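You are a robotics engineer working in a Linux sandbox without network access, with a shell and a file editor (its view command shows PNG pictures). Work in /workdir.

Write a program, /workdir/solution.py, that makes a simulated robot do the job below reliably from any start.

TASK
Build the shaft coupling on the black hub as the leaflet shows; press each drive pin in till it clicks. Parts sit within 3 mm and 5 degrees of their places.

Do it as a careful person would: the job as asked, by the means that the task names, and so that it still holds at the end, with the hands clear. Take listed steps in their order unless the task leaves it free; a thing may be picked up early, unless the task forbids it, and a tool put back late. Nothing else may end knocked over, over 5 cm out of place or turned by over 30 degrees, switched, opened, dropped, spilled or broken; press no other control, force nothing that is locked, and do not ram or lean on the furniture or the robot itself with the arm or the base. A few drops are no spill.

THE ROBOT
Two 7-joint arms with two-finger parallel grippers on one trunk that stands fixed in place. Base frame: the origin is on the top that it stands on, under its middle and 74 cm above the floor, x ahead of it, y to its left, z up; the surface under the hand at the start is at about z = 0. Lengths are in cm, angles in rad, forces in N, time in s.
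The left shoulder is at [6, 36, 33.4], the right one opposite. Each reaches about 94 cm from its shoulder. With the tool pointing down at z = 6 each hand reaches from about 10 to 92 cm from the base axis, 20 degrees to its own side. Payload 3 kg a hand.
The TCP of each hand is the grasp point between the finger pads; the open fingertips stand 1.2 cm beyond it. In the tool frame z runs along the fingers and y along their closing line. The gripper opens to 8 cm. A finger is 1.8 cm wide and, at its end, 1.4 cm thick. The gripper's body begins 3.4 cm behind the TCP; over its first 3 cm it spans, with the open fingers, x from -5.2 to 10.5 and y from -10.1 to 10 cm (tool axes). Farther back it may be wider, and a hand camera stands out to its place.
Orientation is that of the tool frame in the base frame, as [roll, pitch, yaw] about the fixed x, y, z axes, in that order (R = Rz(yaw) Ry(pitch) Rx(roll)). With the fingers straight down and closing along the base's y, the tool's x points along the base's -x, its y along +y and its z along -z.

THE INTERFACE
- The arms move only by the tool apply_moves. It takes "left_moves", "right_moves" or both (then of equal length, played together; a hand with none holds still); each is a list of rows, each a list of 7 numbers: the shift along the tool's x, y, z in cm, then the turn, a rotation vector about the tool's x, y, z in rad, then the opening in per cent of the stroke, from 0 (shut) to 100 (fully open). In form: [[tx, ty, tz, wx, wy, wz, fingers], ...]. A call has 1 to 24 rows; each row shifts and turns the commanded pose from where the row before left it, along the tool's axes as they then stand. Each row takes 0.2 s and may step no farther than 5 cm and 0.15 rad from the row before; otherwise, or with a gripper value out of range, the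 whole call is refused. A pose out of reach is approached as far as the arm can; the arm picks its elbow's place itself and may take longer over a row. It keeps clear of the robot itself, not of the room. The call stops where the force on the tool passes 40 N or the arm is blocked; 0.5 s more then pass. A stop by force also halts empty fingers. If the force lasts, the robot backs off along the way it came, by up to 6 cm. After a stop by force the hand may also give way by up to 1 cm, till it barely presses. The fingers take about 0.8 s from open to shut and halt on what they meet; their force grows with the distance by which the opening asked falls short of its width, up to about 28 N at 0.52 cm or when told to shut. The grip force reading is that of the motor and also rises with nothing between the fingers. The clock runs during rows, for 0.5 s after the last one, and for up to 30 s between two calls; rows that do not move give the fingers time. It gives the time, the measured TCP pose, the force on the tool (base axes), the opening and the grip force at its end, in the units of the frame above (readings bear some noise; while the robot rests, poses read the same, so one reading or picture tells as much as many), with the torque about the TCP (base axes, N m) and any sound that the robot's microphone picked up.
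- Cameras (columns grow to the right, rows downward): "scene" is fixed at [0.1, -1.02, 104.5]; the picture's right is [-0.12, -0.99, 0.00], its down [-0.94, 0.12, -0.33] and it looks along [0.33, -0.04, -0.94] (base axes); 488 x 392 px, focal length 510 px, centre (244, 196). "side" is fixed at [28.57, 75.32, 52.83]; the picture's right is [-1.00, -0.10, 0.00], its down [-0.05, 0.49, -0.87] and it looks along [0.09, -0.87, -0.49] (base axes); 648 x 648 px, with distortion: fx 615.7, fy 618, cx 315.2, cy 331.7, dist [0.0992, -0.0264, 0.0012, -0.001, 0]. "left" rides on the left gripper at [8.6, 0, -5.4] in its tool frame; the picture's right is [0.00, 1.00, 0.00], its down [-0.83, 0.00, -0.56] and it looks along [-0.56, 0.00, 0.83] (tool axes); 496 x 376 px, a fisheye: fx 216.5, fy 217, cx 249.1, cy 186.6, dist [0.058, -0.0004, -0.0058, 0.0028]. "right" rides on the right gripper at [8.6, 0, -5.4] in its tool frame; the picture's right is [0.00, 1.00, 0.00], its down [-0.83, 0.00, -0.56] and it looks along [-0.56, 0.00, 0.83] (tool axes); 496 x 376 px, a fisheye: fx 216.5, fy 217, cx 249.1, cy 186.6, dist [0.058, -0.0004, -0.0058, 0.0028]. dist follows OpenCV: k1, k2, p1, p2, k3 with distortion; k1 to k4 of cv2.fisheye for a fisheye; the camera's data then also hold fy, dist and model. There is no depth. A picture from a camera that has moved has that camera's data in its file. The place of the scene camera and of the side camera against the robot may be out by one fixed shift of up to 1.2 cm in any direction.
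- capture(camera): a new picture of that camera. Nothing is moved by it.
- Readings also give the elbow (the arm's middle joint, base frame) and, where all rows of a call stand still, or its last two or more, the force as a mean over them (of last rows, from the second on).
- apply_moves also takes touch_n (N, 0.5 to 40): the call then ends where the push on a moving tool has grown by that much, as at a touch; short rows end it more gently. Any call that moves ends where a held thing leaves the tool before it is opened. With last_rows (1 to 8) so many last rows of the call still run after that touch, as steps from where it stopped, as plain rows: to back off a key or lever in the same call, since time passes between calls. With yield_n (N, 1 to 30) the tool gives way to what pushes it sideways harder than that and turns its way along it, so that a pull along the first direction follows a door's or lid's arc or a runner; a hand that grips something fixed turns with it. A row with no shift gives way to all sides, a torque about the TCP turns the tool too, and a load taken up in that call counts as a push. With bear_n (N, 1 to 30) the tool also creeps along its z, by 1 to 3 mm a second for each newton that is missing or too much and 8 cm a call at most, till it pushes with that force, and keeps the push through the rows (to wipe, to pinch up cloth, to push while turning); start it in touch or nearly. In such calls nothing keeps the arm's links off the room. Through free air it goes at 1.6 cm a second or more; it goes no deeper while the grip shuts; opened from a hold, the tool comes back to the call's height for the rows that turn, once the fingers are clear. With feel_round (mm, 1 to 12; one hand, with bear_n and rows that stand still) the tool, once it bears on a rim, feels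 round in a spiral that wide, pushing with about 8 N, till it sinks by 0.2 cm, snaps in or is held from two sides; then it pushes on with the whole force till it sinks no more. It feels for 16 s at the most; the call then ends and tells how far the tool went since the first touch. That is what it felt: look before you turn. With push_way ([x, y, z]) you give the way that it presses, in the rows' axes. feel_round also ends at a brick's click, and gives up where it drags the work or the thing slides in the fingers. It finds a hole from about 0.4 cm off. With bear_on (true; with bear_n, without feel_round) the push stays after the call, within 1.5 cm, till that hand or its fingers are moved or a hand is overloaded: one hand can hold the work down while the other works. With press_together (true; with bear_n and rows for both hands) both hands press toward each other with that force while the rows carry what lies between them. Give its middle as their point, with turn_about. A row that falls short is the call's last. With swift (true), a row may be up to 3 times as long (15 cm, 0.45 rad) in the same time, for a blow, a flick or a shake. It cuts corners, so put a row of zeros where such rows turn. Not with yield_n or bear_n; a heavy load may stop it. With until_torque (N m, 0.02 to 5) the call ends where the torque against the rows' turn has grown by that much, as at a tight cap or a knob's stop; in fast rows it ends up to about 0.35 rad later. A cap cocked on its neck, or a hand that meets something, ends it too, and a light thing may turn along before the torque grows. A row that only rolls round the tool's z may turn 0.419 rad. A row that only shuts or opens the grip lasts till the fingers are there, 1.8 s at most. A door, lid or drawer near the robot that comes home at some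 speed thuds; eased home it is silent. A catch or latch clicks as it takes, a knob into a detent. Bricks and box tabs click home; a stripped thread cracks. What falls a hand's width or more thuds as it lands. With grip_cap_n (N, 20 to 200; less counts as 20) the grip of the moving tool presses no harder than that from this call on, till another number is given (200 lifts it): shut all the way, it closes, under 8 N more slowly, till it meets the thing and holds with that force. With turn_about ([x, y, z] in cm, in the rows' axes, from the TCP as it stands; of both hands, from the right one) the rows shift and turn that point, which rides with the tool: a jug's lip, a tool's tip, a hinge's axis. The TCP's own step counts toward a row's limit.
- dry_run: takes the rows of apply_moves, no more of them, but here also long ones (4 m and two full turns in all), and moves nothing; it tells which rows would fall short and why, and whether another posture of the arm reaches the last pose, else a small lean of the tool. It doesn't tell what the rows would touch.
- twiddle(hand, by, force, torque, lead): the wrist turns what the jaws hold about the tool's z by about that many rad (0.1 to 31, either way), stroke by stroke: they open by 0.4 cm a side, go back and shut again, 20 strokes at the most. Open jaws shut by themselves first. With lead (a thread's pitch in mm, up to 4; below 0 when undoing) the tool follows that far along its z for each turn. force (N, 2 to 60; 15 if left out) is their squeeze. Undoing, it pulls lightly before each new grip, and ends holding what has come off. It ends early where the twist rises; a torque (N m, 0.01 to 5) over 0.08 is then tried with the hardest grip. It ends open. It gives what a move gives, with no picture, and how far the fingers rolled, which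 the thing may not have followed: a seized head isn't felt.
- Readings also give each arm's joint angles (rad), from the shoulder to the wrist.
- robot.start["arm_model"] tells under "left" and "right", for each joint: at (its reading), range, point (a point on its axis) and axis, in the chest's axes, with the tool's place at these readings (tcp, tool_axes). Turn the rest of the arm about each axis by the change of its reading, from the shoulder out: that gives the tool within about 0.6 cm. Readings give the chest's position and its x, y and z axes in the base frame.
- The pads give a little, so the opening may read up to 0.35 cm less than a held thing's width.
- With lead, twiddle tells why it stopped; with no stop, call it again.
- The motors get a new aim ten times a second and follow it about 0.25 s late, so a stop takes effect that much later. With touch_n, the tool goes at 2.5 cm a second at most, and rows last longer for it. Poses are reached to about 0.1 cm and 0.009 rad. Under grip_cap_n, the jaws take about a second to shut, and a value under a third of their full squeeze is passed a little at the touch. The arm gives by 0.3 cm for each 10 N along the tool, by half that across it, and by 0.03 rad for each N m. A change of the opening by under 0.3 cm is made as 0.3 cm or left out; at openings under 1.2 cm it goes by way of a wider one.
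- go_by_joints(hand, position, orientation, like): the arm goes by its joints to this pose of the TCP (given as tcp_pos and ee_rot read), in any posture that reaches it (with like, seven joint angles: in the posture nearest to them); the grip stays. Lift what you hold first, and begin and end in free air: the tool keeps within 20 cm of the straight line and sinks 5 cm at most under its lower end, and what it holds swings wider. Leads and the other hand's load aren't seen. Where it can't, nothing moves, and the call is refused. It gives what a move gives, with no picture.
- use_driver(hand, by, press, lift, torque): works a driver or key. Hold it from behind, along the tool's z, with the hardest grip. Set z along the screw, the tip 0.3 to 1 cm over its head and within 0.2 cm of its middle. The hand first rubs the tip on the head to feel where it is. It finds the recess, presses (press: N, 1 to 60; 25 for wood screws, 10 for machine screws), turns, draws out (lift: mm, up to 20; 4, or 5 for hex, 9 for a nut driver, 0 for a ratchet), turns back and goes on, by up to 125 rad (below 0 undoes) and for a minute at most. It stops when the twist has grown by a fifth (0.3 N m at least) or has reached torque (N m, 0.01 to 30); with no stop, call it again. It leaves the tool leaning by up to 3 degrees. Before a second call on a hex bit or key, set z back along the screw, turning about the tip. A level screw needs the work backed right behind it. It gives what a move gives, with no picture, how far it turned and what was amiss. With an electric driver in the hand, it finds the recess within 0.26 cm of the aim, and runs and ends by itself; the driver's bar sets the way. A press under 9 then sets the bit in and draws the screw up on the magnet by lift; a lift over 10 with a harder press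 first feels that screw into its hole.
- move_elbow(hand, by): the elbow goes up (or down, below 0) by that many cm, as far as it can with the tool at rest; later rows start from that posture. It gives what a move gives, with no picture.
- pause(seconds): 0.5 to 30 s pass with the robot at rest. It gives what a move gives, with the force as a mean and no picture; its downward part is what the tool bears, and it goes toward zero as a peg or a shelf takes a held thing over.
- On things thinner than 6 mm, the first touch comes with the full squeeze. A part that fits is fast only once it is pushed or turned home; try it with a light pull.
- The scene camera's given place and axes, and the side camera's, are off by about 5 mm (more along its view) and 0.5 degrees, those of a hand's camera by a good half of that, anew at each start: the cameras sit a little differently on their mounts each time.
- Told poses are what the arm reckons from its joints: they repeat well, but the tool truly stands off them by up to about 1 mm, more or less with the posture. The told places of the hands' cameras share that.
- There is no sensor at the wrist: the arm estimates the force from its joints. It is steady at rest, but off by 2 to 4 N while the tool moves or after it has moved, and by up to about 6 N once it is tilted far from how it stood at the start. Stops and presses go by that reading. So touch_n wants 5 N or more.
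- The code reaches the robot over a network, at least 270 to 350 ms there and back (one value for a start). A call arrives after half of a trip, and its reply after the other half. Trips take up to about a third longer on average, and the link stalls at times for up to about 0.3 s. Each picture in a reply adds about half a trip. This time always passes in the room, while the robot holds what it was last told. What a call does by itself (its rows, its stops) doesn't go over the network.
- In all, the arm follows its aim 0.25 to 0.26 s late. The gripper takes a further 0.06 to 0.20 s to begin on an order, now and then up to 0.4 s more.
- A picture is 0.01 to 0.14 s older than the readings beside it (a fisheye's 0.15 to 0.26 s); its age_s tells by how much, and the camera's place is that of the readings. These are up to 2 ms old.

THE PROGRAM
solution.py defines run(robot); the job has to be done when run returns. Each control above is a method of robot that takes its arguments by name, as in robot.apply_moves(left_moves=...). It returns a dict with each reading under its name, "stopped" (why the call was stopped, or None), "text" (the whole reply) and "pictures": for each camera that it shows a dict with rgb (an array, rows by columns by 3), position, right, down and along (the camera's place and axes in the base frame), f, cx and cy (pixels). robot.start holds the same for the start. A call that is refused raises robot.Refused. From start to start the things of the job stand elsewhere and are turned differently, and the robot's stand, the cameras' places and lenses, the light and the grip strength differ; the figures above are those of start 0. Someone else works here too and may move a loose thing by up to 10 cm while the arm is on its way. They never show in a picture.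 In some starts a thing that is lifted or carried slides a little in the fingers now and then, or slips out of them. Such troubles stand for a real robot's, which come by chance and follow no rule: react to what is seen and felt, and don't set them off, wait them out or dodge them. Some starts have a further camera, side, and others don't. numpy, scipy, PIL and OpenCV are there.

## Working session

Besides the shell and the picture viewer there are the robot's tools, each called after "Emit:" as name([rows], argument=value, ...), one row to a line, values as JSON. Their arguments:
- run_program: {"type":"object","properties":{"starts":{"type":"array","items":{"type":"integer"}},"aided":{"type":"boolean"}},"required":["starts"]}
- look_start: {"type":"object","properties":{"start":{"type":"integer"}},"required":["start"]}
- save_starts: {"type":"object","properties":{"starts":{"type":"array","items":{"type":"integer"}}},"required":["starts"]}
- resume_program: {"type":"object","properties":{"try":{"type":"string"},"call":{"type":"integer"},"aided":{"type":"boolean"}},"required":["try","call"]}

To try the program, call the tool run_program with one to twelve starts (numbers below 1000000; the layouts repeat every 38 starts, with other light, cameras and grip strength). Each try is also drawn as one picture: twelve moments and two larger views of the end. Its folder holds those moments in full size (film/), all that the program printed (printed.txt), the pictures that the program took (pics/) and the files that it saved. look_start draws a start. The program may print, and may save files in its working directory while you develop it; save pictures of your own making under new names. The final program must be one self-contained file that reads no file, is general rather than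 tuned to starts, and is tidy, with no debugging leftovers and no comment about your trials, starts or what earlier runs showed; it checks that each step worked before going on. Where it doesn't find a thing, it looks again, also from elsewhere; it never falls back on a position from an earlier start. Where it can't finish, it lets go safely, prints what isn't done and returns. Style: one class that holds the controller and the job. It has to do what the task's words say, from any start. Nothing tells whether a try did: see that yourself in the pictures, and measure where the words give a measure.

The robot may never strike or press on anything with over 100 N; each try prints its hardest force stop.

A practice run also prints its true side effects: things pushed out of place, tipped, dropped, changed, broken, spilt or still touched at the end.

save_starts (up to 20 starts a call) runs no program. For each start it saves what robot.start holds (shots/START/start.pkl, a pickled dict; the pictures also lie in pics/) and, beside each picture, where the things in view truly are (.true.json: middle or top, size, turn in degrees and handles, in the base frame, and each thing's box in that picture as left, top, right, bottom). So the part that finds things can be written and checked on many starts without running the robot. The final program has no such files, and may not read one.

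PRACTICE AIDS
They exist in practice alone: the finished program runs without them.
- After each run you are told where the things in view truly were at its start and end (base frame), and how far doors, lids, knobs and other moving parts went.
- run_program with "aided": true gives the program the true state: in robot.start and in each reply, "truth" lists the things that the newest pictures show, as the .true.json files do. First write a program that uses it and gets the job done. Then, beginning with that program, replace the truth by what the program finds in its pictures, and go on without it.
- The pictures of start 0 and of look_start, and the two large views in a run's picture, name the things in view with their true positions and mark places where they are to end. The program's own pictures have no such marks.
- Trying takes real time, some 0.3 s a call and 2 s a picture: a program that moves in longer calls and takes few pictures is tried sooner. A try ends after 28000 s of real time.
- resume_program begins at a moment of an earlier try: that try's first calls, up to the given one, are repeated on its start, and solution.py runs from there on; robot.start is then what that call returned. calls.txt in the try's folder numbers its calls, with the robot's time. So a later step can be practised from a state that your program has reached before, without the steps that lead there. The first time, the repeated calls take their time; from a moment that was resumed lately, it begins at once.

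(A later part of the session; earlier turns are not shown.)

```bash
cd /workdir && cat src/b_motion.py
```

```text
    # ------------------------------------------------------------------ kinematics

    def pose(self, hand):
        axes = Rotation.from_euler("xyz", self.reading[hand + "_ee_rot"]).as_matrix()
        return np.array(self.reading[hand + "_tcp_pos"], float), axes

    def joints(self, hand):
        return np.array(self.reading[hand + "_joint angles"], float)

    def forward(self, hand, joints):
        """TCP, tool axes and balls along the links, for one posture or a stack of them."""
        arm = self.arms[hand]
        q = np.moveaxis(np.asarray(joints) * arm.signs, -1, 0)
        upper = turn_z(q[0]) @ turn_y(q[1]) @ turn_z(q[2])
        fore = upper @ turn_y(q[3])
        palm = fore @ turn_z(q[4]) @ turn_y(q[5])
        elbow = arm.shoulder + upper @ UPPER_ARM
        wrist = elbow + fore @ FOREARM
        centres = np.stack([(arm.shoulder + elbow) / 2] + [elbow + (wrist - elbow) * k / 4 for k in range(5)], -2)
        links = np.concatenate([centres, np.full(centres.shape[:-1] + (1,), 8.0)], -1)
        return wrist + palm @ HAND, palm @ turn_z(q[6]), links

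    def postures(self, hand, position, axes):
        """The postures that reach a pose, found by sweeping the last joint."""
        arm = self.arms[hand]
        q7 = np.linspace(arm.low[6], arm.high[6], 96) * arm.signs[6]
        palm = axes @ turn_z(-q7)
        reach = position - palm @ HAND - arm.shoulder
        a, b = np.linalg.norm(UPPER_ARM), np.linalg.norm(FOREARM)
        with np.errstate(invalid="ignore"):
            q4 = (np.arctan2(UPPER_ARM[0], UPPER_ARM[2]) - np.arctan2(FOREARM[0], FOREARM[2])
                  + np.arccos(((reach ** 2).sum(-1) - a * a - b * b) / (2 * a * b)))
            seen = turn_y(-q4) @ UPPER_ARM + FOREARM
            u, v, w = np.einsum("nij,ni->jn", palm, reach)
            spread = np.arccos(seen[:, 2] / np.hypot(u, w))
        found = []
        for flip in (1, -1):
            q6 = wrap(np.arctan2(-u, w) + flip * spread)
            q5 = wrap(np.arctan2(0, seen[:, 0]) - np.arctan2(v, u * np.cos(q6) + w * np.sin(q6)))
            upper = palm @ turn_y(-q6) @ turn_z(-q5) @ turn_y(-q4)
            for e in (1, -1):
                found.append(np.stack([np.arctan2(e * upper[:, 1, 2], e * upper[:, 0, 2]),
                                       e * np.arccos(np.clip(upper[:, 2, 2], -1, 1)),
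                                       np.arctan2(e * upper[:, 2, 1], -e * upper[:, 2, 0]), q4, q5, q6, q7], -1))
        found = np.concatenate(found) * arm.signs
        return found[((found > arm.low + 0.08) & (found < arm.high - 0.08)).all(1)]

    def easiest(self, hand, position, axes, near=None):
        """The least strained posture for a pose and its strain, or (None, inf)."""
        arm = self.arms[hand]
        q = self.postures(hand, position, axes)
        if not len(q):
            return None, np.inf
        slack = np.minimum(q - arm.low, arm.high - q)
        strain = q[:, 2] ** 2 + 0.5 * q[:, 4] ** 2 + (np.maximum(0, 0.6 - slack) ** 2) @ [8, 8, 8, 4, 8, 8, 8]
        best = (strain if near is None else strain + 5 * ((q - near) ** 2).sum(1)).argmin()
        return q[best], strain[best]

    # ------------------------------------------------------------------ obstacles

    def fixtures(self):
        """The robot's mast and arm bases, the wall, the leaflet and the rack."""
        blocks = [block((0, 0), 8, 5.3), block((-2.5, 0), 12.3, half=(9.6, 2.8), bottom=9.5),
                  block((1.7, 0), 100, 2.5, lean=-0.17), block((self.table[1, 0] + 20, 0), 200, half=(20, 200)), self.leaflet]
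        for arm in self.arms.values():
            blocks.append(block(arm.shoulder - [6, 0, 0], 14, 9, half=(4.8, 0)))
            blocks.append(block(arm.shoulder, 42, 8))
        return blocks + self.rack

    def site(self, index, hub=None):
        """Where one of the six holes, or the centre, of the hub lies."""
        hub = hub or self.hub
        return hub.xy + (index != CENTRE) * BOLT_RADIUS * heading(hub.yaw + index * SIXTH)[:2]

    def stack_blocks(self, stacks, hub=None):
        return [block(self.site(index, hub), PARTS[kind].seat + PARTS[kind].height, PARTS[kind].radius, bottom=FACE - 1)
                for index, stack in enumerate(stacks) for kind in stack]

    def part_blocks(self, part):
        shape = PARTS[part.kind]
        if part.kind == "pin":
            return [block(part.xy, 2 * PIN.radius, 0.2, (PIN.height / 2 - 0.2, PIN.radius - 0.2), part.yaw)]
        blocks = [block(part.xy, shape.height, shape.radius)]
        if part.kind in ("hub", "cover"):
            blocks.append(block(part.xy, SPIGOT_TOP if part.kind == "hub" else BOSS_TOP, shape.width / 2))
        return blocks

    def hub_blocks(self):
        return self.part_blocks(self.hub) + self.stack_blocks(self.stacks) if self.hub else []

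    def obstacles(self, without=None):
        blocks = self.fixtures() + ([] if without is self.hub else self.hub_blocks())
        return blocks + [b for part in self.parts if part is not without for b in self.part_blocks(part)]

    def arm_blocks(self, hand, joints, spare=0.0):
        """An arm as an obstacle for the other one."""
        position, axes, links = self.forward(hand, joints)
        balls = np.concatenate([links, placed(BODY[:-6:4], position, axes), placed(BODY[-5:], position, axes)])
        return ([block(self.arms[hand].shoulder, 42, 13.5 + spare, bottom=20)]
                + [block(b, b[2] + b[3], b[3], bottom=b[2] - b[3]) for b in balls + [0, 0, 0, spare]])

    def tool_balls(self, hand):
        arm = self.arms[hand]
        return np.concatenate([BODY, finger_balls(arm.opening)] + ([load_balls(arm.load)] if arm.load else []))

    def costs(self, hand, positions, axes, fingers, blocks, approach=6.0, room=0.5):
        """How awkward it is to come along the fingers into each of the poses; inf where it cannot be done."""
        way = [positions - back * axes[:, :, 2] for back in np.arange(0, approach + 1, 2.0)]
        other = self.arms[OTHER[hand]].resting
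        guarded = [block(arm.shoulder, 42, SELF_GUARD) for arm in self.arms.values()] + other
        finger_gap = np.min([gaps(placed(fingers, point, axes), blocks) for point in way[:3]], 0)
        body_gap = np.min([gaps(placed(BODY, point, axes), blocks + guarded) for point in way[::2]], 0)
        body_gap = np.minimum(body_gap, 0.35 + gaps(placed(BODY, positions, axes), [TOP]))
        possible = (finger_gap > 0.12) & (body_gap > room)
        for position, turned in self.arms[hand].bad_poses:
            possible &= (np.linalg.norm(positions - position, axis=1) > 7) | (np.abs(axes - turned).max((1, 2)) > 0.2)
        costs = np.where(possible, 3 * np.maximum(0, 1 - finger_gap) + np.maximum(0, 2 - body_gap), np.inf)
        for points in way[::3]:
            for k in np.flatnonzero(np.isfinite(costs)):
                q, strain = self.easiest(hand, points[k], axes[k])
                natural = q is not None and q[2] ** 2 + 0.5 * q[4] ** 2 < 1.5
                clear = natural and gaps(self.forward(hand, q)[2][2:], self.fixtures() + other) > 2 * room - 0.7
                costs[k] += strain / len(way[::3]) if clear else np.inf
        return costs

    # ------------------------------------------------------------------ motion

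    def holds(self, hand, least=0.4, most=STROKE):
        """Whether the jaws bear on something. Rubber makes them flutter, so a bad reading is repeated."""
        for _ in range(3):
            if least < self.reading[hand + "_width"] < most and self.reading[hand + "_grip_force"] > 3:
                return True
            self.reading = self.robot.pause(seconds=0.7)
        return False

    def take_reply(self, hand, reply, may_fall_short=False):
        """Keeps the readings; tells whether the hand got where it was sent."""
        arm = self.arms[hand]
        self.reading = reply
        self.clicked |= any(sound in reply["text"] for sound in ("snap", "click"))
        arm.parked = False
        goal, short = arm.aim, "out of reach" in reply["text"]
        if short or reply["stopped"]:
            arm.aim = self.pose(hand)
        if arm.load and not self.holds(hand):
            self.lost, arm.load = Record(kind=arm.load.kind, xy=self.pose(hand)[0][:2]), None
            raise RuntimeError(f"the {self.lost.kind} slipped out of the {hand} hand")
        if short and not may_fall_short:
            arm.bad_poses.append(goal)
            raise RuntimeError(f"the {hand} arm falls short of its goal")
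        return not (short or reply["stopped"])

    def move(self, hand, position=None, axes=None, step=4.0, rest=0, may_fall_short=False, **options):
        """Straight line to a pose; tells whether it ran through."""
        arm = self.arms[hand]
        start, turned = arm.aim
        position = start if position is None else np.asarray(position, float)
        axes = turned if axes is None else axes
        turn = Rotation.from_matrix(turned.T @ axes).as_rotvec()
        count = int(np.ceil(max(np.linalg.norm(position - start) / step, np.linalg.norm(turn) / 0.12, 1e-6)))
        fingers = 100 * arm.opening / STROKE
        rows = []
        for _ in range(count):
            rows.append([*(turned.T @ (position - start) / count).tolist(), *(turn / count).tolist(), fingers])
            turned = turned @ Rotation.from_rotvec(turn / count).as_matrix()
        rows += [[0, 0, 0, 0, 0, 0, fingers]] * rest
        arm.aim = position, axes
        for first in range(0, len(rows), 24):
            reply = self.robot.apply_moves(**{hand + "_moves": rows[first:first + 24]}, **options)
            if not self.take_reply(hand, reply, may_fall_short):
                return False
        if "bear_n" in options:
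            arm.aim = self.pose(hand)
        return True

    def withdraw(self, hand, z=FREE_HEIGHT):
        """Back along the fingers up to a height, and straight up from where the arm can go no farther that way."""
        for back in (-self.arms[hand].aim[1][:, 2], UP):
            position = self.arms[hand].aim[0]
            if position[2] < z - 0.1 and back[2] > 0.5:
                self.move(hand, position + back * (z - position[2]) / back[2], step=2.5, may_fall_short=True)
                if self.reading["stopped"]:
                    raise RuntimeError(f"the {hand} hand is caught on something")

    def set_fingers(self, hand, opening, **options):
        self.arms[hand].opening = float(np.clip(opening, 0, STROKE))
        self.move(hand, **options)
        return self.reading[hand + "_width"]

    def way_is_clear(self, hand, postures, blocks, room):
        """Whether a way by the joints keeps so much room; less will do near ends that have less."""
        path = np.concatenate([np.linspace(a, b, int(np.abs(b - a).max() / 0.03) + 3)
                               for a, b in zip(postures, postures[1:])])
        position, axes, links = self.forward(hand, path)
        from_start, from_goal = (np.linalg.norm(position - position[k], axis=1) for k in (0, -1))
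        for balls in (placed(self.tool_balls(hand), position, axes), links[:, 2:]):
            gap = gaps(balls, blocks)
            near_ends = np.minimum(gap[0] + room / 20 * from_start, gap[-1] + room / 20 * from_goal) - 0.3
            if (gap < np.minimum(room, near_ends)).any():
                return False
        return True

    def follow(self, hand, start, goal):
        """One leg by the joints. A leg that the robot refuses is halved, or if short, made in a straight line."""
        position, axes, _ = self.forward(hand, goal)
        try:
            reply = self.robot.go_by_joints(hand=hand, position=position.tolist(), like=goal.tolist(),
                                            orientation=Rotation.from_matrix(axes).as_euler("xyz").tolist())
        except self.robot.Refused:
            if np.abs(goal - start).max() > 0.6 or np.linalg.norm(position - self.pose(hand)[0]) > 14:
                return self.follow(hand, start, (start + goal) / 2) and self.follow(hand, (start + goal) / 2, goal)
            return self.move(hand, position, axes, step=2.5, may_fall_short=True)
        self.arms[hand].aim = position, axes
        return self.take_reply(hand, reply, may_fall_short=True)

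    def route(self, hand, position, axes):
        """Postures that lead through free air to a pose, over higher points if need be; None if there is no way."""
        start, here = self.joints(hand), self.pose(hand)
        goal, _ = self.easiest(hand, position, axes)
        blocks = self.obstacles() + self.arm_blocks(OTHER[hand], self.joints(OTHER[hand])) + [TOP]
        high_point, _ = self.easiest(hand, self.open_air(hand), downward(np.pi))
        low_ways = (0, 0, False), (0, 6, False), (6, 0, False), (6, 6, False)
        high_ways = (0, 14, False), (14, 0, False), (14, 14, False), (0, 0, True), (14, 14, True), (25, 25, True)
        ways = [*product((3.0, 1.5), low_ways), *product((3.0, 1.5), high_ways), *product([0.6], low_ways + high_ways)]
        for room, (out_here, out_there, detour) in ways * (goal is not None):
            route = [start]
            if out_here:
                route.append(self.easiest(hand, here[0] + out_here * way_out(here[1]), here[1], start)[0])
            if detour:
                route.append(high_point)
            if out_there:
                route.append(self.easiest(hand, position + out_there * way_out(axes), axes, goal)[0])
            route = [q for q in route if q is not None] + [goal]
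            if self.way_is_clear(hand, route, blocks, room):
                return route
        return None

    def travel(self, hand, position, axes, alone=True):
        """Goes to a pose, by default after the other arm has made way."""
        if alone:
            self.park(OTHER[hand])
        route = self.route(hand, position, axes)
        if not route or not all(self.follow(hand, *leg) for leg in zip(route, route[1:])):
            self.arms[hand].bad_poses.append((position, axes))
            raise RuntimeError(f"the {hand} arm does not get to {np.round(position)}")

    def open_air(self, hand):
        return at((40, self.arms[hand].shoulder[1] / 2), 30)

    def back_out(self, hand):
        """Creeps toward the open air under force guard for as long as the arm is too hemmed in to travel."""
        for _ in range(3):
            position = self.arms[hand].aim[0]
            way = self.open_air(hand) - position
            if self.arms[hand].parked or np.linalg.norm(way) < 8 or self.route(hand, *self.rest_pose(hand)):
                return
            self.move(hand, position + 8 * way / np.linalg.norm(way), step=0.5, touch_n=10.0, may_fall_short=True)

    def rest_pose(self, hand):
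        side = np.sign(self.arms[hand].shoulder[1])
        return at(self.arms[hand].shoulder + [32, 22 * side, 0], 44), downward(np.pi + 0.5 * side)

    def park(self, hand):
        if not self.arms[hand].parked:
            self.travel(hand, *self.rest_pose(hand), alone=False)
            self.arms[hand].parked = True
```

```bash
cd /workdir && cat src/c_see.py src/d_survey.py
```

```text
    # ------------------------------------------------------------------ seeing

    def view_of(self, hand, picture):
        """A hand camera's picture with the hand blanked out; `bare` still shows what the hand holds."""
        arm = self.arms[hand]
        rgb = cv2.GaussianBlur(picture["rgb"].astype(np.float32), (0, 0), 0.6) + 4
        green = (rgb[..., 1] > 1.05 * np.maximum(rgb[..., 0], rgb[..., 2])) & (rgb[..., 1] > 30)
        if green.sum() > 3000:
            arm.table_colour = np.median(rgb[green], 0)
        axes = Rotation.from_matrix(np.transpose([picture[k] for k in ("right", "down", "along")])).as_matrix()
        view = Record(hand=hand, tool=self.pose(hand), told=(np.array(picture["position"], float), axes),
                      dist=np.array(picture["dist"]), image=(rgb / arm.table_colour).astype(np.float32),
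                      focal=np.array([picture["f"], picture["fy"]]), centre=np.array([picture["cx"], picture["cy"]]))
        palm = np.array([[x, y, z, 0] for x, z in ((2.6, -3.2), (4, -6)) for y in np.linspace(-11, 11, 7)])
        opening = self.reading[hand + "_width"]
        shapes = palm, finger_balls(opening, [-1]), finger_balls(opening, [1])
        bare = masked(corrected(view, arm.lens_fix), *(placed(shape, *view.tool) for shape in shapes))
        return changed(masked(bare, placed(load_balls(arm.load), *view.tool)) if arm.load else bare, bare=bare)

    def look(self, hand):
        return self.view_of(hand, self.robot.capture(camera=hand)["pictures"][hand])

    def look_at(self, hands, target, distance, tilt=0.0, azimuth=None, aim=0.22):
        """Takes a picture of a point, as nearly from the wanted pose as the arms allow.

        `aim` is the least angle between the fingers and the line of sight."""
        azimuths = AZIMUTHS + (azimuth or 0.0)
        for more_tilt, farther in ((0, 1), (0, 1.3), (0.3, 1.1), (0.3, 1.5), (0.6, 1.2), (0.6, 1.7), (-0.4, 1.5)):
            axes, angle = downward(azimuths, tilt + more_tilt), max(aim, 0.55 * (tilt + more_tilt))
            positions = target - axes @ (LENS + distance * farther * np.array([-np.sin(angle), 0, np.cos(angle)]))
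            options = []
            for hand in hands:
                costs = self.costs(hand, positions, axes, self.tool_balls(hand)[len(BODY):] + [0, 0, 0, 1],
                                   self.obstacles(), approach=0)
                costs += (azimuth is not None) * 8 * np.abs(wrap(AZIMUTHS)) + apart(self.arms[hand].shoulder, target) / 20
                options += [(cost, hand, k) for k, cost in enumerate(costs) if np.isfinite(cost) and positions[k, 2] > 5]
            for _, hand, k in sorted(options)[:3]:
                self.park(OTHER[hand])
                if self.route(hand, positions[k], axes[k]):
                    self.travel(hand, positions[k], axes[k])
                    return self.look(hand)
        raise RuntimeError(f"no hand can look at {np.round(target)}")

    def spot_discs(self, view, kind):
        """The black hub or the cover in a view, as a list of at most one part."""
        cell = 0.25
        points, seen = top_view(view, self.table, PARTS[kind].height, cell, 1.1 * view.position[2] + 8)
        mask = seen.dark if kind == "hub" else seen.pale
        r = np.hypot(*stencil(cell, 8.6))
        around = (r > 7.5) & (r < 8.5)
        score = (share(mask, ((r > 6.1) & (r < 6.7)) | ((r > 2.4) & (r < 3.1))) - share(mask, around)
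                 - (share(seen.table, around) < 0.4))
        for i, j, _ in peaks(score, 0.55, 40):
            angles = np.arange(120) * np.pi / 60
            rings = points[i, j] + np.multiply.outer(BOLT_RADIUS + np.linspace(-0.7, 0.7, 5), heading(angles))
            found = colours(view, rings)
            holes = found.shown & ~(found.dark if kind == "hub" else found.pale)
            sixfold = (holes * np.exp(6j * angles)).mean()
            if abs(sixfold) > 0.06:
                return [Record(kind=kind, xy=points[i, j, :2], yaw=np.angle(sixfold) / 6)]
        return []

    def spot_parts(self, view):
        """The loose parts that a view shows on the table."""
        cell = 0.125
        points, seen = top_view(view, self.table, 0.8, cell, 1.1 * view.position[2] + 3)
        x, y = stencil(cell, 3.4)
        r = np.hypot(x, y)
        parts = self.spot_discs(view, "cover")
        for kind, mask, margin in (("spacer", seen.pale, 0.5), ("collar", seen.collar, 0.45), ("buffer", seen.buffer, 0.8)):
            ring = PARTS[kind]
            wall = (r > ring.bore + 0.1) & (r < ring.radius - 0.05)
            around = (r > ring.radius + margin) & (r < ring.radius + margin + 0.5)
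            score = share(mask, wall) - share(mask, around) - (share(seen.table, around) < 0.4)
            if kind == "spacer":
                score -= share(mask, r < 0.8)
            parts += [Record(kind=kind, xy=points[i, j, :2], yaw=0.0) for i, j, _ in peaks(score, 0.6, 2.2 / cell)]
        scores, yaws = [], np.arange(12) * np.pi / 12
        for yaw in yaws:
            along, across = np.abs(x * np.cos(yaw) + y * np.sin(yaw)), np.abs(y * np.cos(yaw) - x * np.sin(yaw))
            outside = np.maximum(along - PIN.height / 2, across - 0.6)
            scores.append(share(seen.pale, outside < -0.05) - share(seen.pale, (outside > 0.25) & (outside < 0.8)))
        score = np.max(scores, 0) - (share(seen.table, (r > 2.4) & (r < 3.2)) < 0.4)
        for i, j, _ in peaks(score, 0.6, 1.5 / cell):
            pin = Record(kind="pin", xy=points[i, j, :2], yaw=yaws[np.argmax([s[i, j] for s in scores])])
            spine = points[i, j] + np.outer(np.linspace(-2, 2, 9), heading(pin.yaw))
            beside = [colours(view, spine + side * heading(pin.yaw + np.pi / 2)).pale.mean() for side in (-1.3, 1.3)]
            beyond = colours(view, points[i, j] + np.outer([-3.1, 3.1], heading(pin.yaw))).pale
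            taken = any(gaps(np.r_[pin.xy, 0.5, 0][None], self.part_blocks(p)) < 0.4 for p in parts)
            if max(beside) < 0.5 and not beyond.all() and not taken:
                parts.append(pin)
        parts = [p for p in parts if p.kind == "cover" or self.in_sight(view, p.xy)]
        return [p for p in (self.measure([view], p) for p in parts) if p.fit > 0.5]

    def on_table(self, xy, margin):
        return ((xy > self.table[0] + margin) & (xy < self.table[1] - margin)).all(-1)

    def in_sight(self, view, xy, z=0.8):
        """Whether a place on the table shows in the view, not too slantwise and not hidden."""
        point = at(xy, z)
        sight = view.position - point
        if apart(view.position, xy) > 1.25 * sight[2] or not self.on_table(xy, 2):
            return False
        ray = point + np.outer(np.arange(0, 1, 0.5 / np.linalg.norm(sight)), sight)
        return (colours(view, circle(point, 2.0, 12)[0]).shown.all()
                and gaps(np.c_[ray, np.zeros(len(ray))], self.fixtures() + self.hub_blocks()) > -0.1)

    def note(self, view):
        """Brings the list of loose parts up to date with a view."""
        seen, kept = self.spot_parts(view), []
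        for old in self.parts:
            new = self.nearest(seen, old.kind, old.xy, 1.8)
            if new:
                seen = [part for part in seen if part is not new]
                if old.kind == "cover":
                    new.yaw = old.yaw + wrap(new.yaw - old.yaw, SIXTH)
                if new.range < old.range + 8:
                    vars(old).update(vars(new))
            patch = np.concatenate([circle(at(old.xy, 0.6), r * PARTS[old.kind].radius, 12)[0] for r in (0.5, 0.9)])
            bare = self.in_sight(view, old.xy) and colours(view, patch).table.mean() > 0.85
            replaced = any(apart(p.xy, old.xy) < (1.2 if p.kind != old.kind else 2 * PARTS[p.kind].radius - 0.5) for p in seen)
            if new or not (bare or replaced):
                kept.append(old)
        self.parts = kept + seen

    def knows(self, part):
        return any(known is part for known in self.parts)

    def forget(self, part):
        self.parts = [known for known in self.parts if known is not part]

    def missing(self, kind):
        """Whether a part of a kind is neither fitted nor known to lie on the table."""
        known = [part.kind for part in self.parts] + list(chain(*self.stacks))
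        return known.count(kind) < [k for k, _ in STEPS].count(kind)

    @staticmethod
    def nearest(parts, kind, xy, within):
        near = [part for part in parts if part.kind == kind and apart(part.xy, xy) < within]
        return min(near, key=lambda part: apart(part.xy, xy), default=None)

    def part_outlines(self, view, kind, xy, yaw, rise=0.0):
        shape = PARTS[kind]
        if kind == "pin":
            return [(view, *pin_outline(view, at(xy, PIN.radius + rise), heading(yaw)), "grey")]
        if kind == "hub":
            outlines = [(view, *outline(view, xy, 6.66, rise + FACE - 0.4, rise + FACE, 48), "grey")]
            for index in HOLES:
                outlines += self.stack_outlines(view, self.site(index, Record(xy=xy, yaw=yaw)), self.stacks[index], rise)
            return outlines + self.part_outlines(view, "spacer", xy, 0, rise + FACE)[:len(self.stacks[CENTRE])]
        if kind == "cover":
            outlines = [(view, *outline(view, xy, shape.radius, rise, rise + shape.height, 48), "grey")]
            for index in HOLES:
                centre = at(self.site(index, Record(xy=xy, yaw=yaw)), rise + shape.height)
                outlines.append((view, *circle(centre, COVER_HOLE, 16), "shade"))
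            return outlines
        if kind == "buffer":
            return [(view, *outline(view, xy, shape.radius, rise + 0.25, rise + shape.height - 0.25), "buffer")]
        top, material = at(xy, rise + shape.height), "light" if kind == "spacer" else kind
        bore, outward = circle(top, shape.bore + 0.03, 16)
        return [(view, *circle(top, shape.radius - 0.03), material), (view, bore, -outward, material)]

    def stack_outlines(self, view, xy, stack, rise):
        """The edges of one of the hub's holes with what has been fitted there."""
        rim = at(xy, rise + FACE + 0.1)
        if not stack:
            return [(view, *circle(rim, 0.875, 16), "light"), (view, *circle(rim, 0.553, 16), "shade")]
        top = (view, *circle(at(xy, rise + PIN_TOP - 0.08), PIN.radius - 0.03, 16), "light")
        near_side = heading(np.arctan2(*(view.position - rim)[1::-1]) + np.linspace(-1.6, 1.6, 10))
        if stack[-1] == "buffer":
            return self.part_outlines(view, "buffer", xy, 0, rise + PARTS["buffer"].seat)
        if stack[-1] == "collar":
            collar = PARTS["collar"]
            return [top, (view, at(xy, rise + FACE + collar.height) + (collar.radius - 0.03) * near_side, near_side, "collar")]
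        return [top, (view, rim + 0.875 * near_side, near_side, "light")]

    def measure(self, views, part):
        """The part fitted to its edges in the views, and how far it lies off the reckoned height where they tell."""
        fits = []
        large = part.kind in ("hub", "cover")
        for yaw in (part.yaw, part.yaw + np.pi)[:1 + (part.kind == "pin")]:
            x, fit = fit_edges(lambda x: [o for v in views for o in self.part_outlines(v, part.kind, x[:2], *x[2:])],
                               [*part.xy, yaw, 0], [0.5, 0.5, 0.2, 0.15 if len(views) > 1 or large else 0.001],
                               (7, 4, 2.5, 2) if large else (4, 2.5, 2))
            fits.append((x, fit + (taper(views[0], x[:2], x[2]) if part.kind == "pin" else 0)))
        x, fit = max(fits, key=lambda f: f[1])
        fit *= part.kind != "buffer" or stands_upright(views[0], x[:2])
        return changed(part, xy=x[:2], yaw=x[2], rise=x[3], fit=fit, range=np.linalg.norm(views[0].position - at(x)))

    def measure_load(self, view):
        """How the part in a hand sits against where it is thought to be, in its own axes: shift, turn and fit."""
        load = self.arms[view.hand].load
        base, axes = view.tool[0] + view.tool[1] @ load.base, view.tool[1] @ load.axes
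        own = changed(view.bare, position=axes.T @ (view.position - base), axes=axes.T @ view.axes)
        x, fit = fit_edges(lambda x: self.part_outlines(own, load.kind, x[:2], x[3], x[2]), np.zeros(4),
                           [0.1, 0.1, 0.2, 0.03], (8, 5, 3, 2))
        return x[:3], x[3], fit

    # ------------------------------------------------------------------ the lie of the table

    def sweep(self, spots, height, enough=lambda: False):
        views = []
        for spot in spots:
            try:
                views.append(self.look_at(OTHER, at(spot), height, tilt=0.55, aim=0.55))
            except RuntimeError:
                continue
            if self.hub:
                self.note(views[-1])
            if enough():
                break
        return views

    def survey(self):
        """Finds the hub, the fixtures and the parts, and calibrates both cameras on the hub."""
        for hand in OTHER:
            self.withdraw(hand, 40)
        views = self.sweep(SURVEY, 40)
        if len(views) < len(SURVEY) - 2:
            raise RuntimeError("the hands cannot look over the whole table")
        self.find_fixtures(views)
        self.find_hub(views)
        for view in views:
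            self.note(view)
        for hand in OTHER:
            self.calibrate(hand)
        self.parts = []
        views = [corrected(view, self.arms[view.hand].lens_fix) for view in views]
        self.find_fixtures(views)
        for view in views:
            self.note(view)
        return True

    def find_fixtures(self, views):
        """The table is the green; the rack is the wood on it; the leaflet is the large patch that hides it."""
        cell = 0.25
        grids = [[top_view(view, [(-20, -85), (90, 85)], z, cell) for view in views] for z in (0, RACK_TOP)]
        points = grids[0][0][0][..., :2]
        green = np.any([seen.table for _, seen in grids[0]], 0)
        top = largest_patch(green, 7)
        rows, columns = (top.sum(k) > 0.25 * top.sum(k).max() for k in (1, 0))
        self.table = points[rows][:, columns][[0, -1], [0, -1]]
        inside = self.on_table(points, 4)
        wood = np.sum([seen.wood for _, seen in grids[1]], 0) > 0.5 * np.sum([seen.shown for _, seen in grids[1]], 0)
        rack = largest_patch(wood & inside & (points[..., 0] < 50), 3)
        if rack.sum() * cell ** 2 > 30:
            centre, sides, angle = cv2.minAreaRect(points[rack].astype(np.float32))
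            near = [view for view in views if apart(view.position, centre) < 35]
            x, _ = fit_edges(lambda x: [(v, *box_outline(v, x[:2], x[2], x[3:], RACK_TOP), "wood") for v in near or views],
                             [*centre, np.radians(angle + 90 * (sides[0] > sides[1])), *(np.sort(sides) / 2 - 0.3)],
                             [0.5, 0.5, 0.1, 0.5, 0.5], (8, 5, 3, 2))
            self.rack = [block(x[:2], RACK_TOP, half=x[3:] - 0.15, yaw=x[2]),
                         block(x[:2], 0.8, half=(0.9, x[4] + 1.9), yaw=x[2])]
        covered = inside & ~green & (points[..., 0] > 44)
        for view in views:
            for cover in self.spot_discs(view, "cover"):
                covered &= np.linalg.norm(points - cover.xy, axis=-1) > PARTS["cover"].radius + 0.5
        leaflet = largest_patch(covered, 25)
        if leaflet.sum() * cell ** 2 > 100:
            (front, right), left = points[leaflet].min(0), points[leaflet][:, 1].max()
            self.leaflet = block((front + 19.5, (left + right) / 2), LEAFLET_TOP, half=(20, (left - right) / 2 + 0.5),
                                 lean=LEAFLET_LEAN)

    def find_hub(self, views):
        """Takes the hub from the view that shows it best; looks again from other places if none does."""
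        for spots in ([], SURVEY, SEARCH):
            views = views + self.sweep(spots, 36)
            found = [self.measure([view], hub) for view in views for hub in self.spot_discs(view, "hub")]
            found = [hub for hub in found if hub.fit > 0.35]
            if found:
                hub = min(found, key=lambda hub: hub.range)
                self.hub = changed(hub, yaw=self.hub.yaw + wrap(hub.yaw - self.hub.yaw, SIXTH)) if self.hub else hub
                return
        raise RuntimeError("the black hub is nowhere to be seen")

    def look_at_hub(self, hand, azimuth=None, distance=15, tilt=0.0, aim=0.22):
        """Measures the hub afresh with one hand's camera, and follows it if it has been moved."""
        for _ in range(4):
            view = self.look_at([hand], at(self.hub.xy, FACE), distance, tilt, azimuth, aim)
            guesses = [self.hub] + [changed(hub, yaw=self.hub.yaw + wrap(hub.yaw - self.hub.yaw, SIXTH))
                                    for hub in self.spot_discs(view, "hub") if apart(hub.xy, self.hub.xy) > 0.3]
            hub = max((self.measure([view], guess) for guess in guesses), key=lambda hub: hub.fit)
            if hub.fit < 0.4:
                self.find_hub([self.look_at([hand], at(self.hub.xy), 36, 0.55, aim=0.55)])
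                continue
            moved, self.hub = apart(hub.xy, self.hub.xy), hub
            if moved < 1.0:
                return view
        raise RuntimeError("the black hub cannot be made out")

    def calibrate(self, hand):
        """Finds how the camera truly sits on its hand, from pictures of the hub from several sides."""
        for _ in range(3):
            views = [self.look_at_hub(hand, distance=24, tilt=0.5, aim=0.5)]
            first, places = azimuth_of(views[0].tool[1]), []
            for turn, distance in ((1.4, 16), (0, 14), (-1.4, 16)):
                views.append(self.look_at_hub(hand, first + turn, distance))
                places.append(self.hub.xy)
            x, fit = fit_edges(lambda x: [o for v in views for o in self.part_outlines(corrected(v, x[4:]), "hub", x[:2], *x[2:4])],
                               [*np.mean(places, 0), self.hub.yaw, 0, *self.arms[hand].lens_fix],
                               [0.5, 0.5, 0.1, 0.03, 0.3, 0.3, 0.3, 0.005, 0.005, 0.005], (16, 12, 8, 5, 3, 2, 2))
            if fit > 0.7:
                self.arms[hand].lens_fix = x[4:]
                self.hub = changed(self.hub, xy=x[:2], yaw=x[2], rise=x[3])
                return
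        raise RuntimeError(f"the {hand} camera cannot be calibrated")
```

```bash
cd /workdir && cat src/e_plan.py src/f_handle.py
```

```text
    # ------------------------------------------------------------------ planning

    @staticmethod
    def grasp_pose(part, grasp):
        """Where the tool holds a lying part. A grasp's turn and offset count from the part's own axes."""
        return at(part.xy) + turn_z(part.yaw) @ grasp.offset, downward(part.yaw + grasp.turn, grasp.tilt)

    def grasp_costs(self, hand, part, grasps, blocks=None):
        """The costs of grasps that share one opening and one need for room."""
        positions, axes = map(np.array, zip(*(self.grasp_pose(part, grasp) for grasp in grasps)))
        return self.costs(hand, positions, axes, finger_balls(grasps[0].opening), blocks or self.obstacles(part),
                          room=grasps[0].room)

    @staticmethod
    def holds_on(kind, effort):
        """The ways to hold a lying part, as (width, [(turn, slide along the tool's x)]).

        Those of effort 0 suit the part's way to its place; those of more effort only serve to lay it elsewhere."""
        shape = PARTS[kind]
        slides = [(0.0,), (0.0, -0.55, 0.55), (0.0, -0.55, 0.55, -0.85, 0.85)][effort]
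        if kind != "pin":
            return [(shape.width, list(product(AZIMUTHS if effort < 2 else np.r_[AZIMUTHS, AZIMUTHS + 0.13], slides)))]
        if effort == 0:
            return [(shape.width, [(0.0, 0.4)])]
        skews = (0.0,) if effort < 2 else (0.0, -0.15, 0.15, -0.3, 0.3)
        return [(shape.width, [(turn + skew, x * np.cos(turn)) for turn in (0, np.pi) for skew in skews[:3]
                               for x in (-2.3, -1.6, -0.6, 0.5)]),
                (2 * PIN_THIN, [(0.0, 2.0), (np.pi, -2.0)]),
                (shape.height, list(product([turn + skew for turn in (-np.pi / 2, np.pi / 2) for skew in skews], slides[:5])))]

    def best_grasp(self, hand, part, effort=0, blocks=None):
        """The best grasp by a hand, or None."""
        best = None
        for tilt, (width, holds), play in product(TILTS if effort else TILTS[:1], self.holds_on(part.kind, effort), (1.5, 0.7)):
            least = max(4 * tilt, -9 * tilt) + 1.5 * (play < 1)
            height = max(least_height(tilt), 0 if part.kind == "pin" else PARTS[part.kind].grip)
            grasps = [Record(hand=hand, turn=turn, tilt=tilt, width=width, opening=width + play, room=0.5 if effort < 2 else 0.15,
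                             offset=at(slide * heading(turn), height), cost=least + 0.5 * effort ** 2 * abs(slide))
                      for turn, slide in holds if slide * tilt < 0.15]
            if grasps and least < (best.cost if best else np.inf):
                for grasp, cost in zip(grasps, self.grasp_costs(hand, part, grasps, blocks)):
                    grasp.cost += cost
                    if grasp.cost < (best.cost if best else np.inf):
                        best = grasp
        return best

    def best_seat(self, hand, kind, index, azimuths=AZIMUTHS, hub=None):
        """The cost and the azimuth of the best way for a hand to put a part in its place on the hub."""
        shape, hub = PARTS[kind], hub or self.hub
        before = STEPS[:STEPS.index((kind, index))]
        stacks = [[k for k, i in before if i == site != index] for site in range(CENTRE + 1)]
        azimuths = hub.yaw + azimuths
        positions = np.tile(at(self.site(index, hub), shape.seat + shape.grip), (len(azimuths), 1))
        blocks = self.fixtures() + self.stack_blocks(stacks, hub) + self.part_blocks(hub)[1:] * (index != CENTRE)
        costs = self.costs(hand, positions, downward(azimuths), finger_balls(shape.width + 0.6), blocks)
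        if index != CENTRE:
            costs += 0.3 * np.cos(azimuths - hub.yaw - index * SIXTH) + 0.3
        return costs.min(), azimuths[costs.argmin()]

    def direct_grasp(self, part, seat_costs):
        """The best grasp from which the part can go straight to its place, or None."""
        options = []
        for hand in OTHER:
            seat_cost = seat_costs[OTHER[hand] if part.kind == "pin" else hand]
            grasp = self.best_grasp(hand, part) if np.isfinite(seat_cost) else None
            if grasp:
                options.append((grasp.cost + seat_cost + 0.7 * self.arms[hand].parked, hand, grasp))
        return min(options)[2] if options else None

    def any_grasp(self, part, blocks=None, efforts=(1, 2)):
        for effort in efforts:
            grasps = [grasp for grasp in (self.best_grasp(hand, part, effort, blocks) for hand in OTHER) if grasp]
            if grasps:
                return min(grasps, key=lambda grasp: grasp.cost)
        return None

    def blockers(self, part):
        """The loose parts that keep the hands from a part."""
        grasp = self.any_grasp(part, self.fixtures() + self.hub_blocks())
        return [other for other in self.parts if grasp and other is not part
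                and np.isinf(self.grasp_costs(grasp.hand, part, [grasp], self.part_blocks(other))[0])]

    @staticmethod
    def span(part):
        """How far a lying part reaches from its middle."""
        return PIN.height / 2 if part.kind == "pin" else PARTS[part.kind].radius

    def free_spots(self, part, keep_out=()):
        """Places where a part could lie with room around it, the best first."""
        spots = np.array(list(product(np.arange(16, 60, 2.0), np.arange(-40, 41, 2.0))))
        balls = np.c_[spots, np.full(len(spots), 0.5), np.full(len(spots), self.span(part))][:, None]
        wide = [block(self.hub.xy, 5, 11), *keep_out, self.leaflet + np.array([-5] + [0] * 8)]
        room = gaps(balls, self.obstacles(part) + wide) * self.on_table(spots, 12)
        merit = np.minimum(room, 4.5) - 0.08 * np.hypot(spots[:, 0] - 38, spots[:, 1])
        return [spots[k] for k in np.argsort(-merit) if room[k] > 1.5]

    def hub_place(self):
        """The nearest place for the hub at which the hands have room to work on all of it."""
        def workable(xy, spare):
            hub = changed(self.hub, xy=xy)
            return (np.hypot(*xy) > 21 + spare and all(apart(arm.shoulder, xy) > 29 + spare for arm in self.arms.values())
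                    and all(any(self.best_seat(hand, kind, index, hub=hub)[0] < 5.5 - spare for hand in OTHER)
                            for kind, index in STEPS if kind in ("collar", "cover")))

        if workable(self.hub.xy, 0):
            return self.hub.xy
        for distance, way in product(np.arange(2, 18, 1.0), (0, -0.5, 0.5, -1.0, 1.0, -1.5, 1.5)):
            path = np.linspace(self.hub.xy, self.hub.xy + distance * heading(way)[:2], 6)
            if gaps(np.c_[path[2:], np.tile([1, PARTS["hub"].radius], (4, 1))], self.fixtures()) > 1 and workable(path[-1], 1):
                return path[-1]
        return self.hub.xy

    # ------------------------------------------------------------------ handling

    def lower(self, hand, position, slow_for, axes=None, force=10.0, step=0.18, **options):
        """Along the fingers to a position under force guard, slowly at the end; tells whether it got there untouched."""
        axes = self.arms[hand].aim[1] if axes is None else axes
        return (self.move(hand, position - slow_for * axes[:, 2], axes, step=0.5, touch_n=10.0, **options)
                and self.move(hand, position, step=step, touch_n=force, **options))

    def close_on(self, hand, kind, width):
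        """Grips a part, a rubber buffer only so hard that it stays round."""
        if kind == "buffer":
            self.set_fingers(hand, width + 0.15, rest=1)
        self.set_fingers(hand, width - 0.5 if kind == "buffer" else 0, rest=1)
        if self.reading["stopped"]:
            self.move(hand, rest=4)
        if not self.holds(hand, width - min(0.6, width / 4), width + 0.2):
            self.release(hand, width + 1.0)
            raise RuntimeError(f"the {hand} hand has not got hold of the {kind}")

    def release(self, hand, opening):
        self.arms[hand].load = None
        self.set_fingers(hand, opening, rest=2)

    def grip(self, part, grasp):
        """From above a part down around it and shut."""
        hand = grasp.hand
        position, axes = self.grasp_pose(part, grasp)
        self.arms[hand].opening = grasp.opening
        arrived = self.lower(hand, position, 0.5, axes=axes, step=0.25, may_fall_short=True)
        if not arrived and np.linalg.norm(self.pose(hand)[0] - position) > 0.4:
            self.arms[hand].bad_poses.append((position, axes))
            raise RuntimeError(f"the fingers do not get down beside the {part.kind}")
        self.close_on(hand, part.kind, grasp.width)

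    def pick(self, part, grasp):
        """Checks from two places that a part lies still, grips it and lifts it. False if it lay otherwise."""
        hand, yaw, tilt = grasp.hand, part.yaw, max(grasp.tilt, 0)
        first = self.look_at([hand], at(part.xy, 0.8), 13 + 2 * PARTS[part.kind].radius + 6 * tilt, tilt, yaw + grasp.turn)
        self.note(first)
        if not self.knows(part) or abs(wrap(part.yaw - yaw)) > 1 or np.isinf(self.grasp_costs(hand, part, [grasp])[0]):
            return False
        position, axes = self.grasp_pose(part, grasp)
        self.travel(hand, position - 5.5 * axes[:, 2], axes)
        if grasp.tilt > -0.3:
            second = self.look(hand)
            again = self.measure([second], part)
            if again.fit < 0.3 or apart(again.xy, part.xy) > 0.4:
                self.forget(part)
                self.note(second)
                self.lost = part
                return False
            vars(part).update(vars(self.measure([first, second], part)))
            if abs(wrap(part.yaw - yaw)) > 1:
                return False
        self.grip(part, grasp)
        position, axes = self.pose(hand)
        base, turned = at(part.xy), turn_z(part.yaw)
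        base -= axes[:, 1] * (axes[:, 1] @ (base - position))
        if part.kind == "pin":
            base, turned = base + turned @ [PIN.height / 2, 0, PIN.radius], turned @ turn_y(-np.pi / 2)
        self.arms[hand].load = Record(kind=part.kind, base=axes.T @ (base - position), axes=axes.T @ turned, grasp=grasp)
        self.forget(part)
        self.withdraw(hand)
        return True

    def put_down(self, hand, wanted=lambda part: True, keep_out=()):
        """Lays what a hand holds on a free spot, if possible one that is as wanted."""
        load = self.arms[hand].load
        grasp = changed(load.grasp, opening=load.grasp.width + 1.0, room=0.5)
        for attempt in range(3):
            part = Record(kind=load.kind, range=99.0)
            choice = None
            for xy in self.free_spots(part, keep_out)[:60:3]:
                turns = AZIMUTHS[::2]
                laid = [changed(part, xy=xy, yaw=yaw) for yaw in turns]
                positions, axes = map(np.array, zip(*(self.grasp_pose(p, grasp) for p in laid)))
                costs = self.costs(hand, positions, axes, finger_balls(grasp.opening), self.obstacles())
                options = [laid[k] for k in np.argsort(costs) if np.isfinite(costs[k])]
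                good = next((p for p in options if wanted(p)), None)
                choice = good or choice or next(iter(options), None)
                if good:
                    break
            if choice is None:
                break
            self.note(self.look_at([hand], at(choice.xy), 18, 0.6 * grasp.tilt, choice.yaw + grasp.turn))
            if np.isfinite(self.grasp_costs(hand, choice, [grasp])[0]) and gaps(
                    np.r_[choice.xy, 0.5, self.span(choice)][None], self.obstacles()) > 1.0:
                position, axes = self.grasp_pose(choice, grasp)
                self.travel(hand, position - 6 * axes[:, 2], axes)
                self.lower(hand, position - 0.05 * UP, 1.2, force=7.0)
                self.release(hand, grasp.opening)
                self.withdraw(hand)
                self.parts.append(choice)
                return
        raise RuntimeError(f"there is no free spot for the {load.kind}")

    def hand_over(self, giver):
        """The other hand takes the pin by its thick end, so that it points along the fingers."""
        taker = OTHER[giver]
        side = np.sign(self.arms[giver].shoulder[1])
        position, axes = at((42, -15 * side), 18), downward(side * (np.pi / 2 + 0.1), -0.35)
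        load = self.arms[giver].load
        taking = axes @ np.array([[0, 0, 1], [0, -1, 0], [1, 0, 0]])
        thick_end = position + axes @ (load.base - [PIN.height, 0, 0])
        grip = thick_end + (PIN.height - PIN.grip) * taking[:, 2]
        self.travel(giver, position, axes)
        self.travel(taker, grip - 7 * taking[:, 2], taking, alone=False)
        try:
            self.arms[taker].opening = PIN.width + 1.5
            if not self.move(taker, grip, step=0.45, touch_n=10.0):
                raise RuntimeError("the taking hand bumped against the pin")
            self.close_on(taker, "pin", PIN.width)
            self.release(giver, PIN.width + 1.5)
            slanted = Record(hand=taker, turn=0.0, tilt=1.0, width=PIN.width, offset=np.array([-1.4, 0, 2.8]))
            self.arms[taker].load = Record(kind="pin", base=PIN.grip * UP, axes=downward(0.0), grasp=slanted)
        finally:
            leaving = giver if self.arms[taker].load else taker
            self.move(leaving, self.arms[leaving].aim[0] - 9 * self.arms[leaving].aim[1][:, 2], step=2.5)
        return taker

    def thread(self, hand, kind, home):
        """Brings a held part down into its place, feeling for the way in where it meets a rim."""
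        def short():
            return self.pose(hand)[0][2] - home[2]

        entry = {"spacer": SPIGOT_TOP, "pin": FACE}.get(kind, PIN_TOP) - PARTS[kind].seat
        if self.lower(hand, home + (entry - 0.8) * UP, 1.3, force=6.0, step=0.1) and kind != "pin":
            self.move(hand, home - 0.1 * UP, step=0.2, touch_n=8.0)
        self.robot.note("SHORT", kind, self.clicked, np.round(self.pose(hand)[0] - home, 2))
        for _ in range(2):
            if short() > (0.85 if kind == "pin" else 0.25):
                self.move(hand, rest=4, bear_n=12.0, feel_round=4.0)
        if short() > entry - 0.5:
            raise RuntimeError(f"the {kind} does not find its way in")
        if kind == "pin" and not self.clicked:
            self.move(hand, at(self.arms[hand].aim[0], home[2] - 0.9), step=0.13, touch_n=28.0)

    def press(self, hand, kind, xy):
        """Presses a part on the hub down with the fingertips; tells how far it then stands proud."""
        shape = PARTS[kind]
        top = at(xy, shape.seat + (BOSS_TOP if kind == "cover" else shape.height) + TIP)
        self.withdraw(hand, max(FREE_HEIGHT, top[2] + 2.5))
        self.set_fingers(hand, 0 if kind == "pin" else 2 * shape.bore + 0.45)
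        depth, force = (2.0, 38.0) if kind == "pin" else (1.2, 14.0)
        self.lower(hand, top - depth * UP, depth + 0.8, force=force, step=0.15)
        proud = self.pose(hand)[0][2] - top[2]
        self.robot.note("PRESS", kind, self.clicked, round(proud, 2))
        self.withdraw(hand, max(FREE_HEIGHT, top[2] + proud + 1.5))
        return proud

    def seat(self, hand, index):
        """Puts what a hand holds in its place on the hub."""
        load = self.arms[hand].load
        kind, shape = load.kind, PARTS[load.kind]
        turns = np.arange(6) * SIXTH + load.grasp.turn if kind == "cover" else AZIMUTHS
        cost, azimuth = self.best_seat(hand, kind, index, turns)
        if np.isinf(cost):
            raise RuntimeError(f"the {hand} hand cannot reach the {kind}'s place")
        turn = azimuth - self.hub.yaw
        view = self.look_at_hub(hand, azimuth, *((17, 0.0, 0.0) if kind == "cover" else ()))
        if kind == "cover":
            shift, twist, fit = self.measure_load(view)
            self.robot.note("INHAND", kind, np.round(load.base, 2), np.round(load.axes @ shift, 2), round(twist, 3), round(fit, 2))
            load.base, turn = load.base + load.axes @ shift, turn - twist
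        axes = downward(self.hub.yaw + turn)
        home = at(self.site(index), shape.seat) - axes @ load.base
        self.unchecked = Record(hand=hand, load=load, turn=turn)
        self.travel(hand, home + (PIN_TOP + 1.5 - shape.seat) * UP, axes)
        self.clicked = False
        self.thread(hand, kind, home)
        self.release(hand, shape.width + 0.6)
        self.check_seat(index)

    def check_seat(self, index):
        """Makes sure of the part under the hand by its click or by touch. One that stays proud is taken off again."""
        hand, load = self.unchecked.hand, self.unchecked.load
        kind, shape = load.kind, PARTS[load.kind]
        position, axes = self.pose(hand)
        xy = self.site(index) + axes[:2, 1] * (axes[:2, 1] @ (position[:2] - self.site(index)))
        proud = 0.0 if kind == "pin" and self.clicked else self.press(hand, kind, xy)
        self.robot.note("SHOWS", kind, index, self.clicked, round(proud, 2), self.robot.fitted(kind, self.site(index)))
        if (self.clicked or abs(proud) < 0.15) if kind == "pin" else abs(proud) < 0.4:
            self.stacks[index].append(kind)
        elif proud > 0:
            self.set_fingers(hand, shape.width + 1.2)
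            self.lower(hand, at(xy, shape.seat + shape.grip + proud - 0.1), 0.5)
            self.close_on(hand, kind, shape.width)
            self.arms[hand].load = load
            self.withdraw(hand, PIN_TOP + 1.5 + shape.grip)
            raise RuntimeError(f"the {kind} does not go home")
        self.unchecked = None
        self.withdraw(hand)

    def check_again(self, index):
        """Comes back to a place on the hub after trouble there, to feel whether the part has stayed."""
        hand, shape = self.unchecked.hand, PARTS[self.unchecked.load.kind]
        self.look_at_hub(hand, self.hub.yaw + self.unchecked.turn, 18)
        self.travel(hand, at(self.site(index), PIN_TOP + 2.5 + shape.grip), downward(self.hub.yaw + self.unchecked.turn))
        self.clicked = False
        self.check_seat(index)
```

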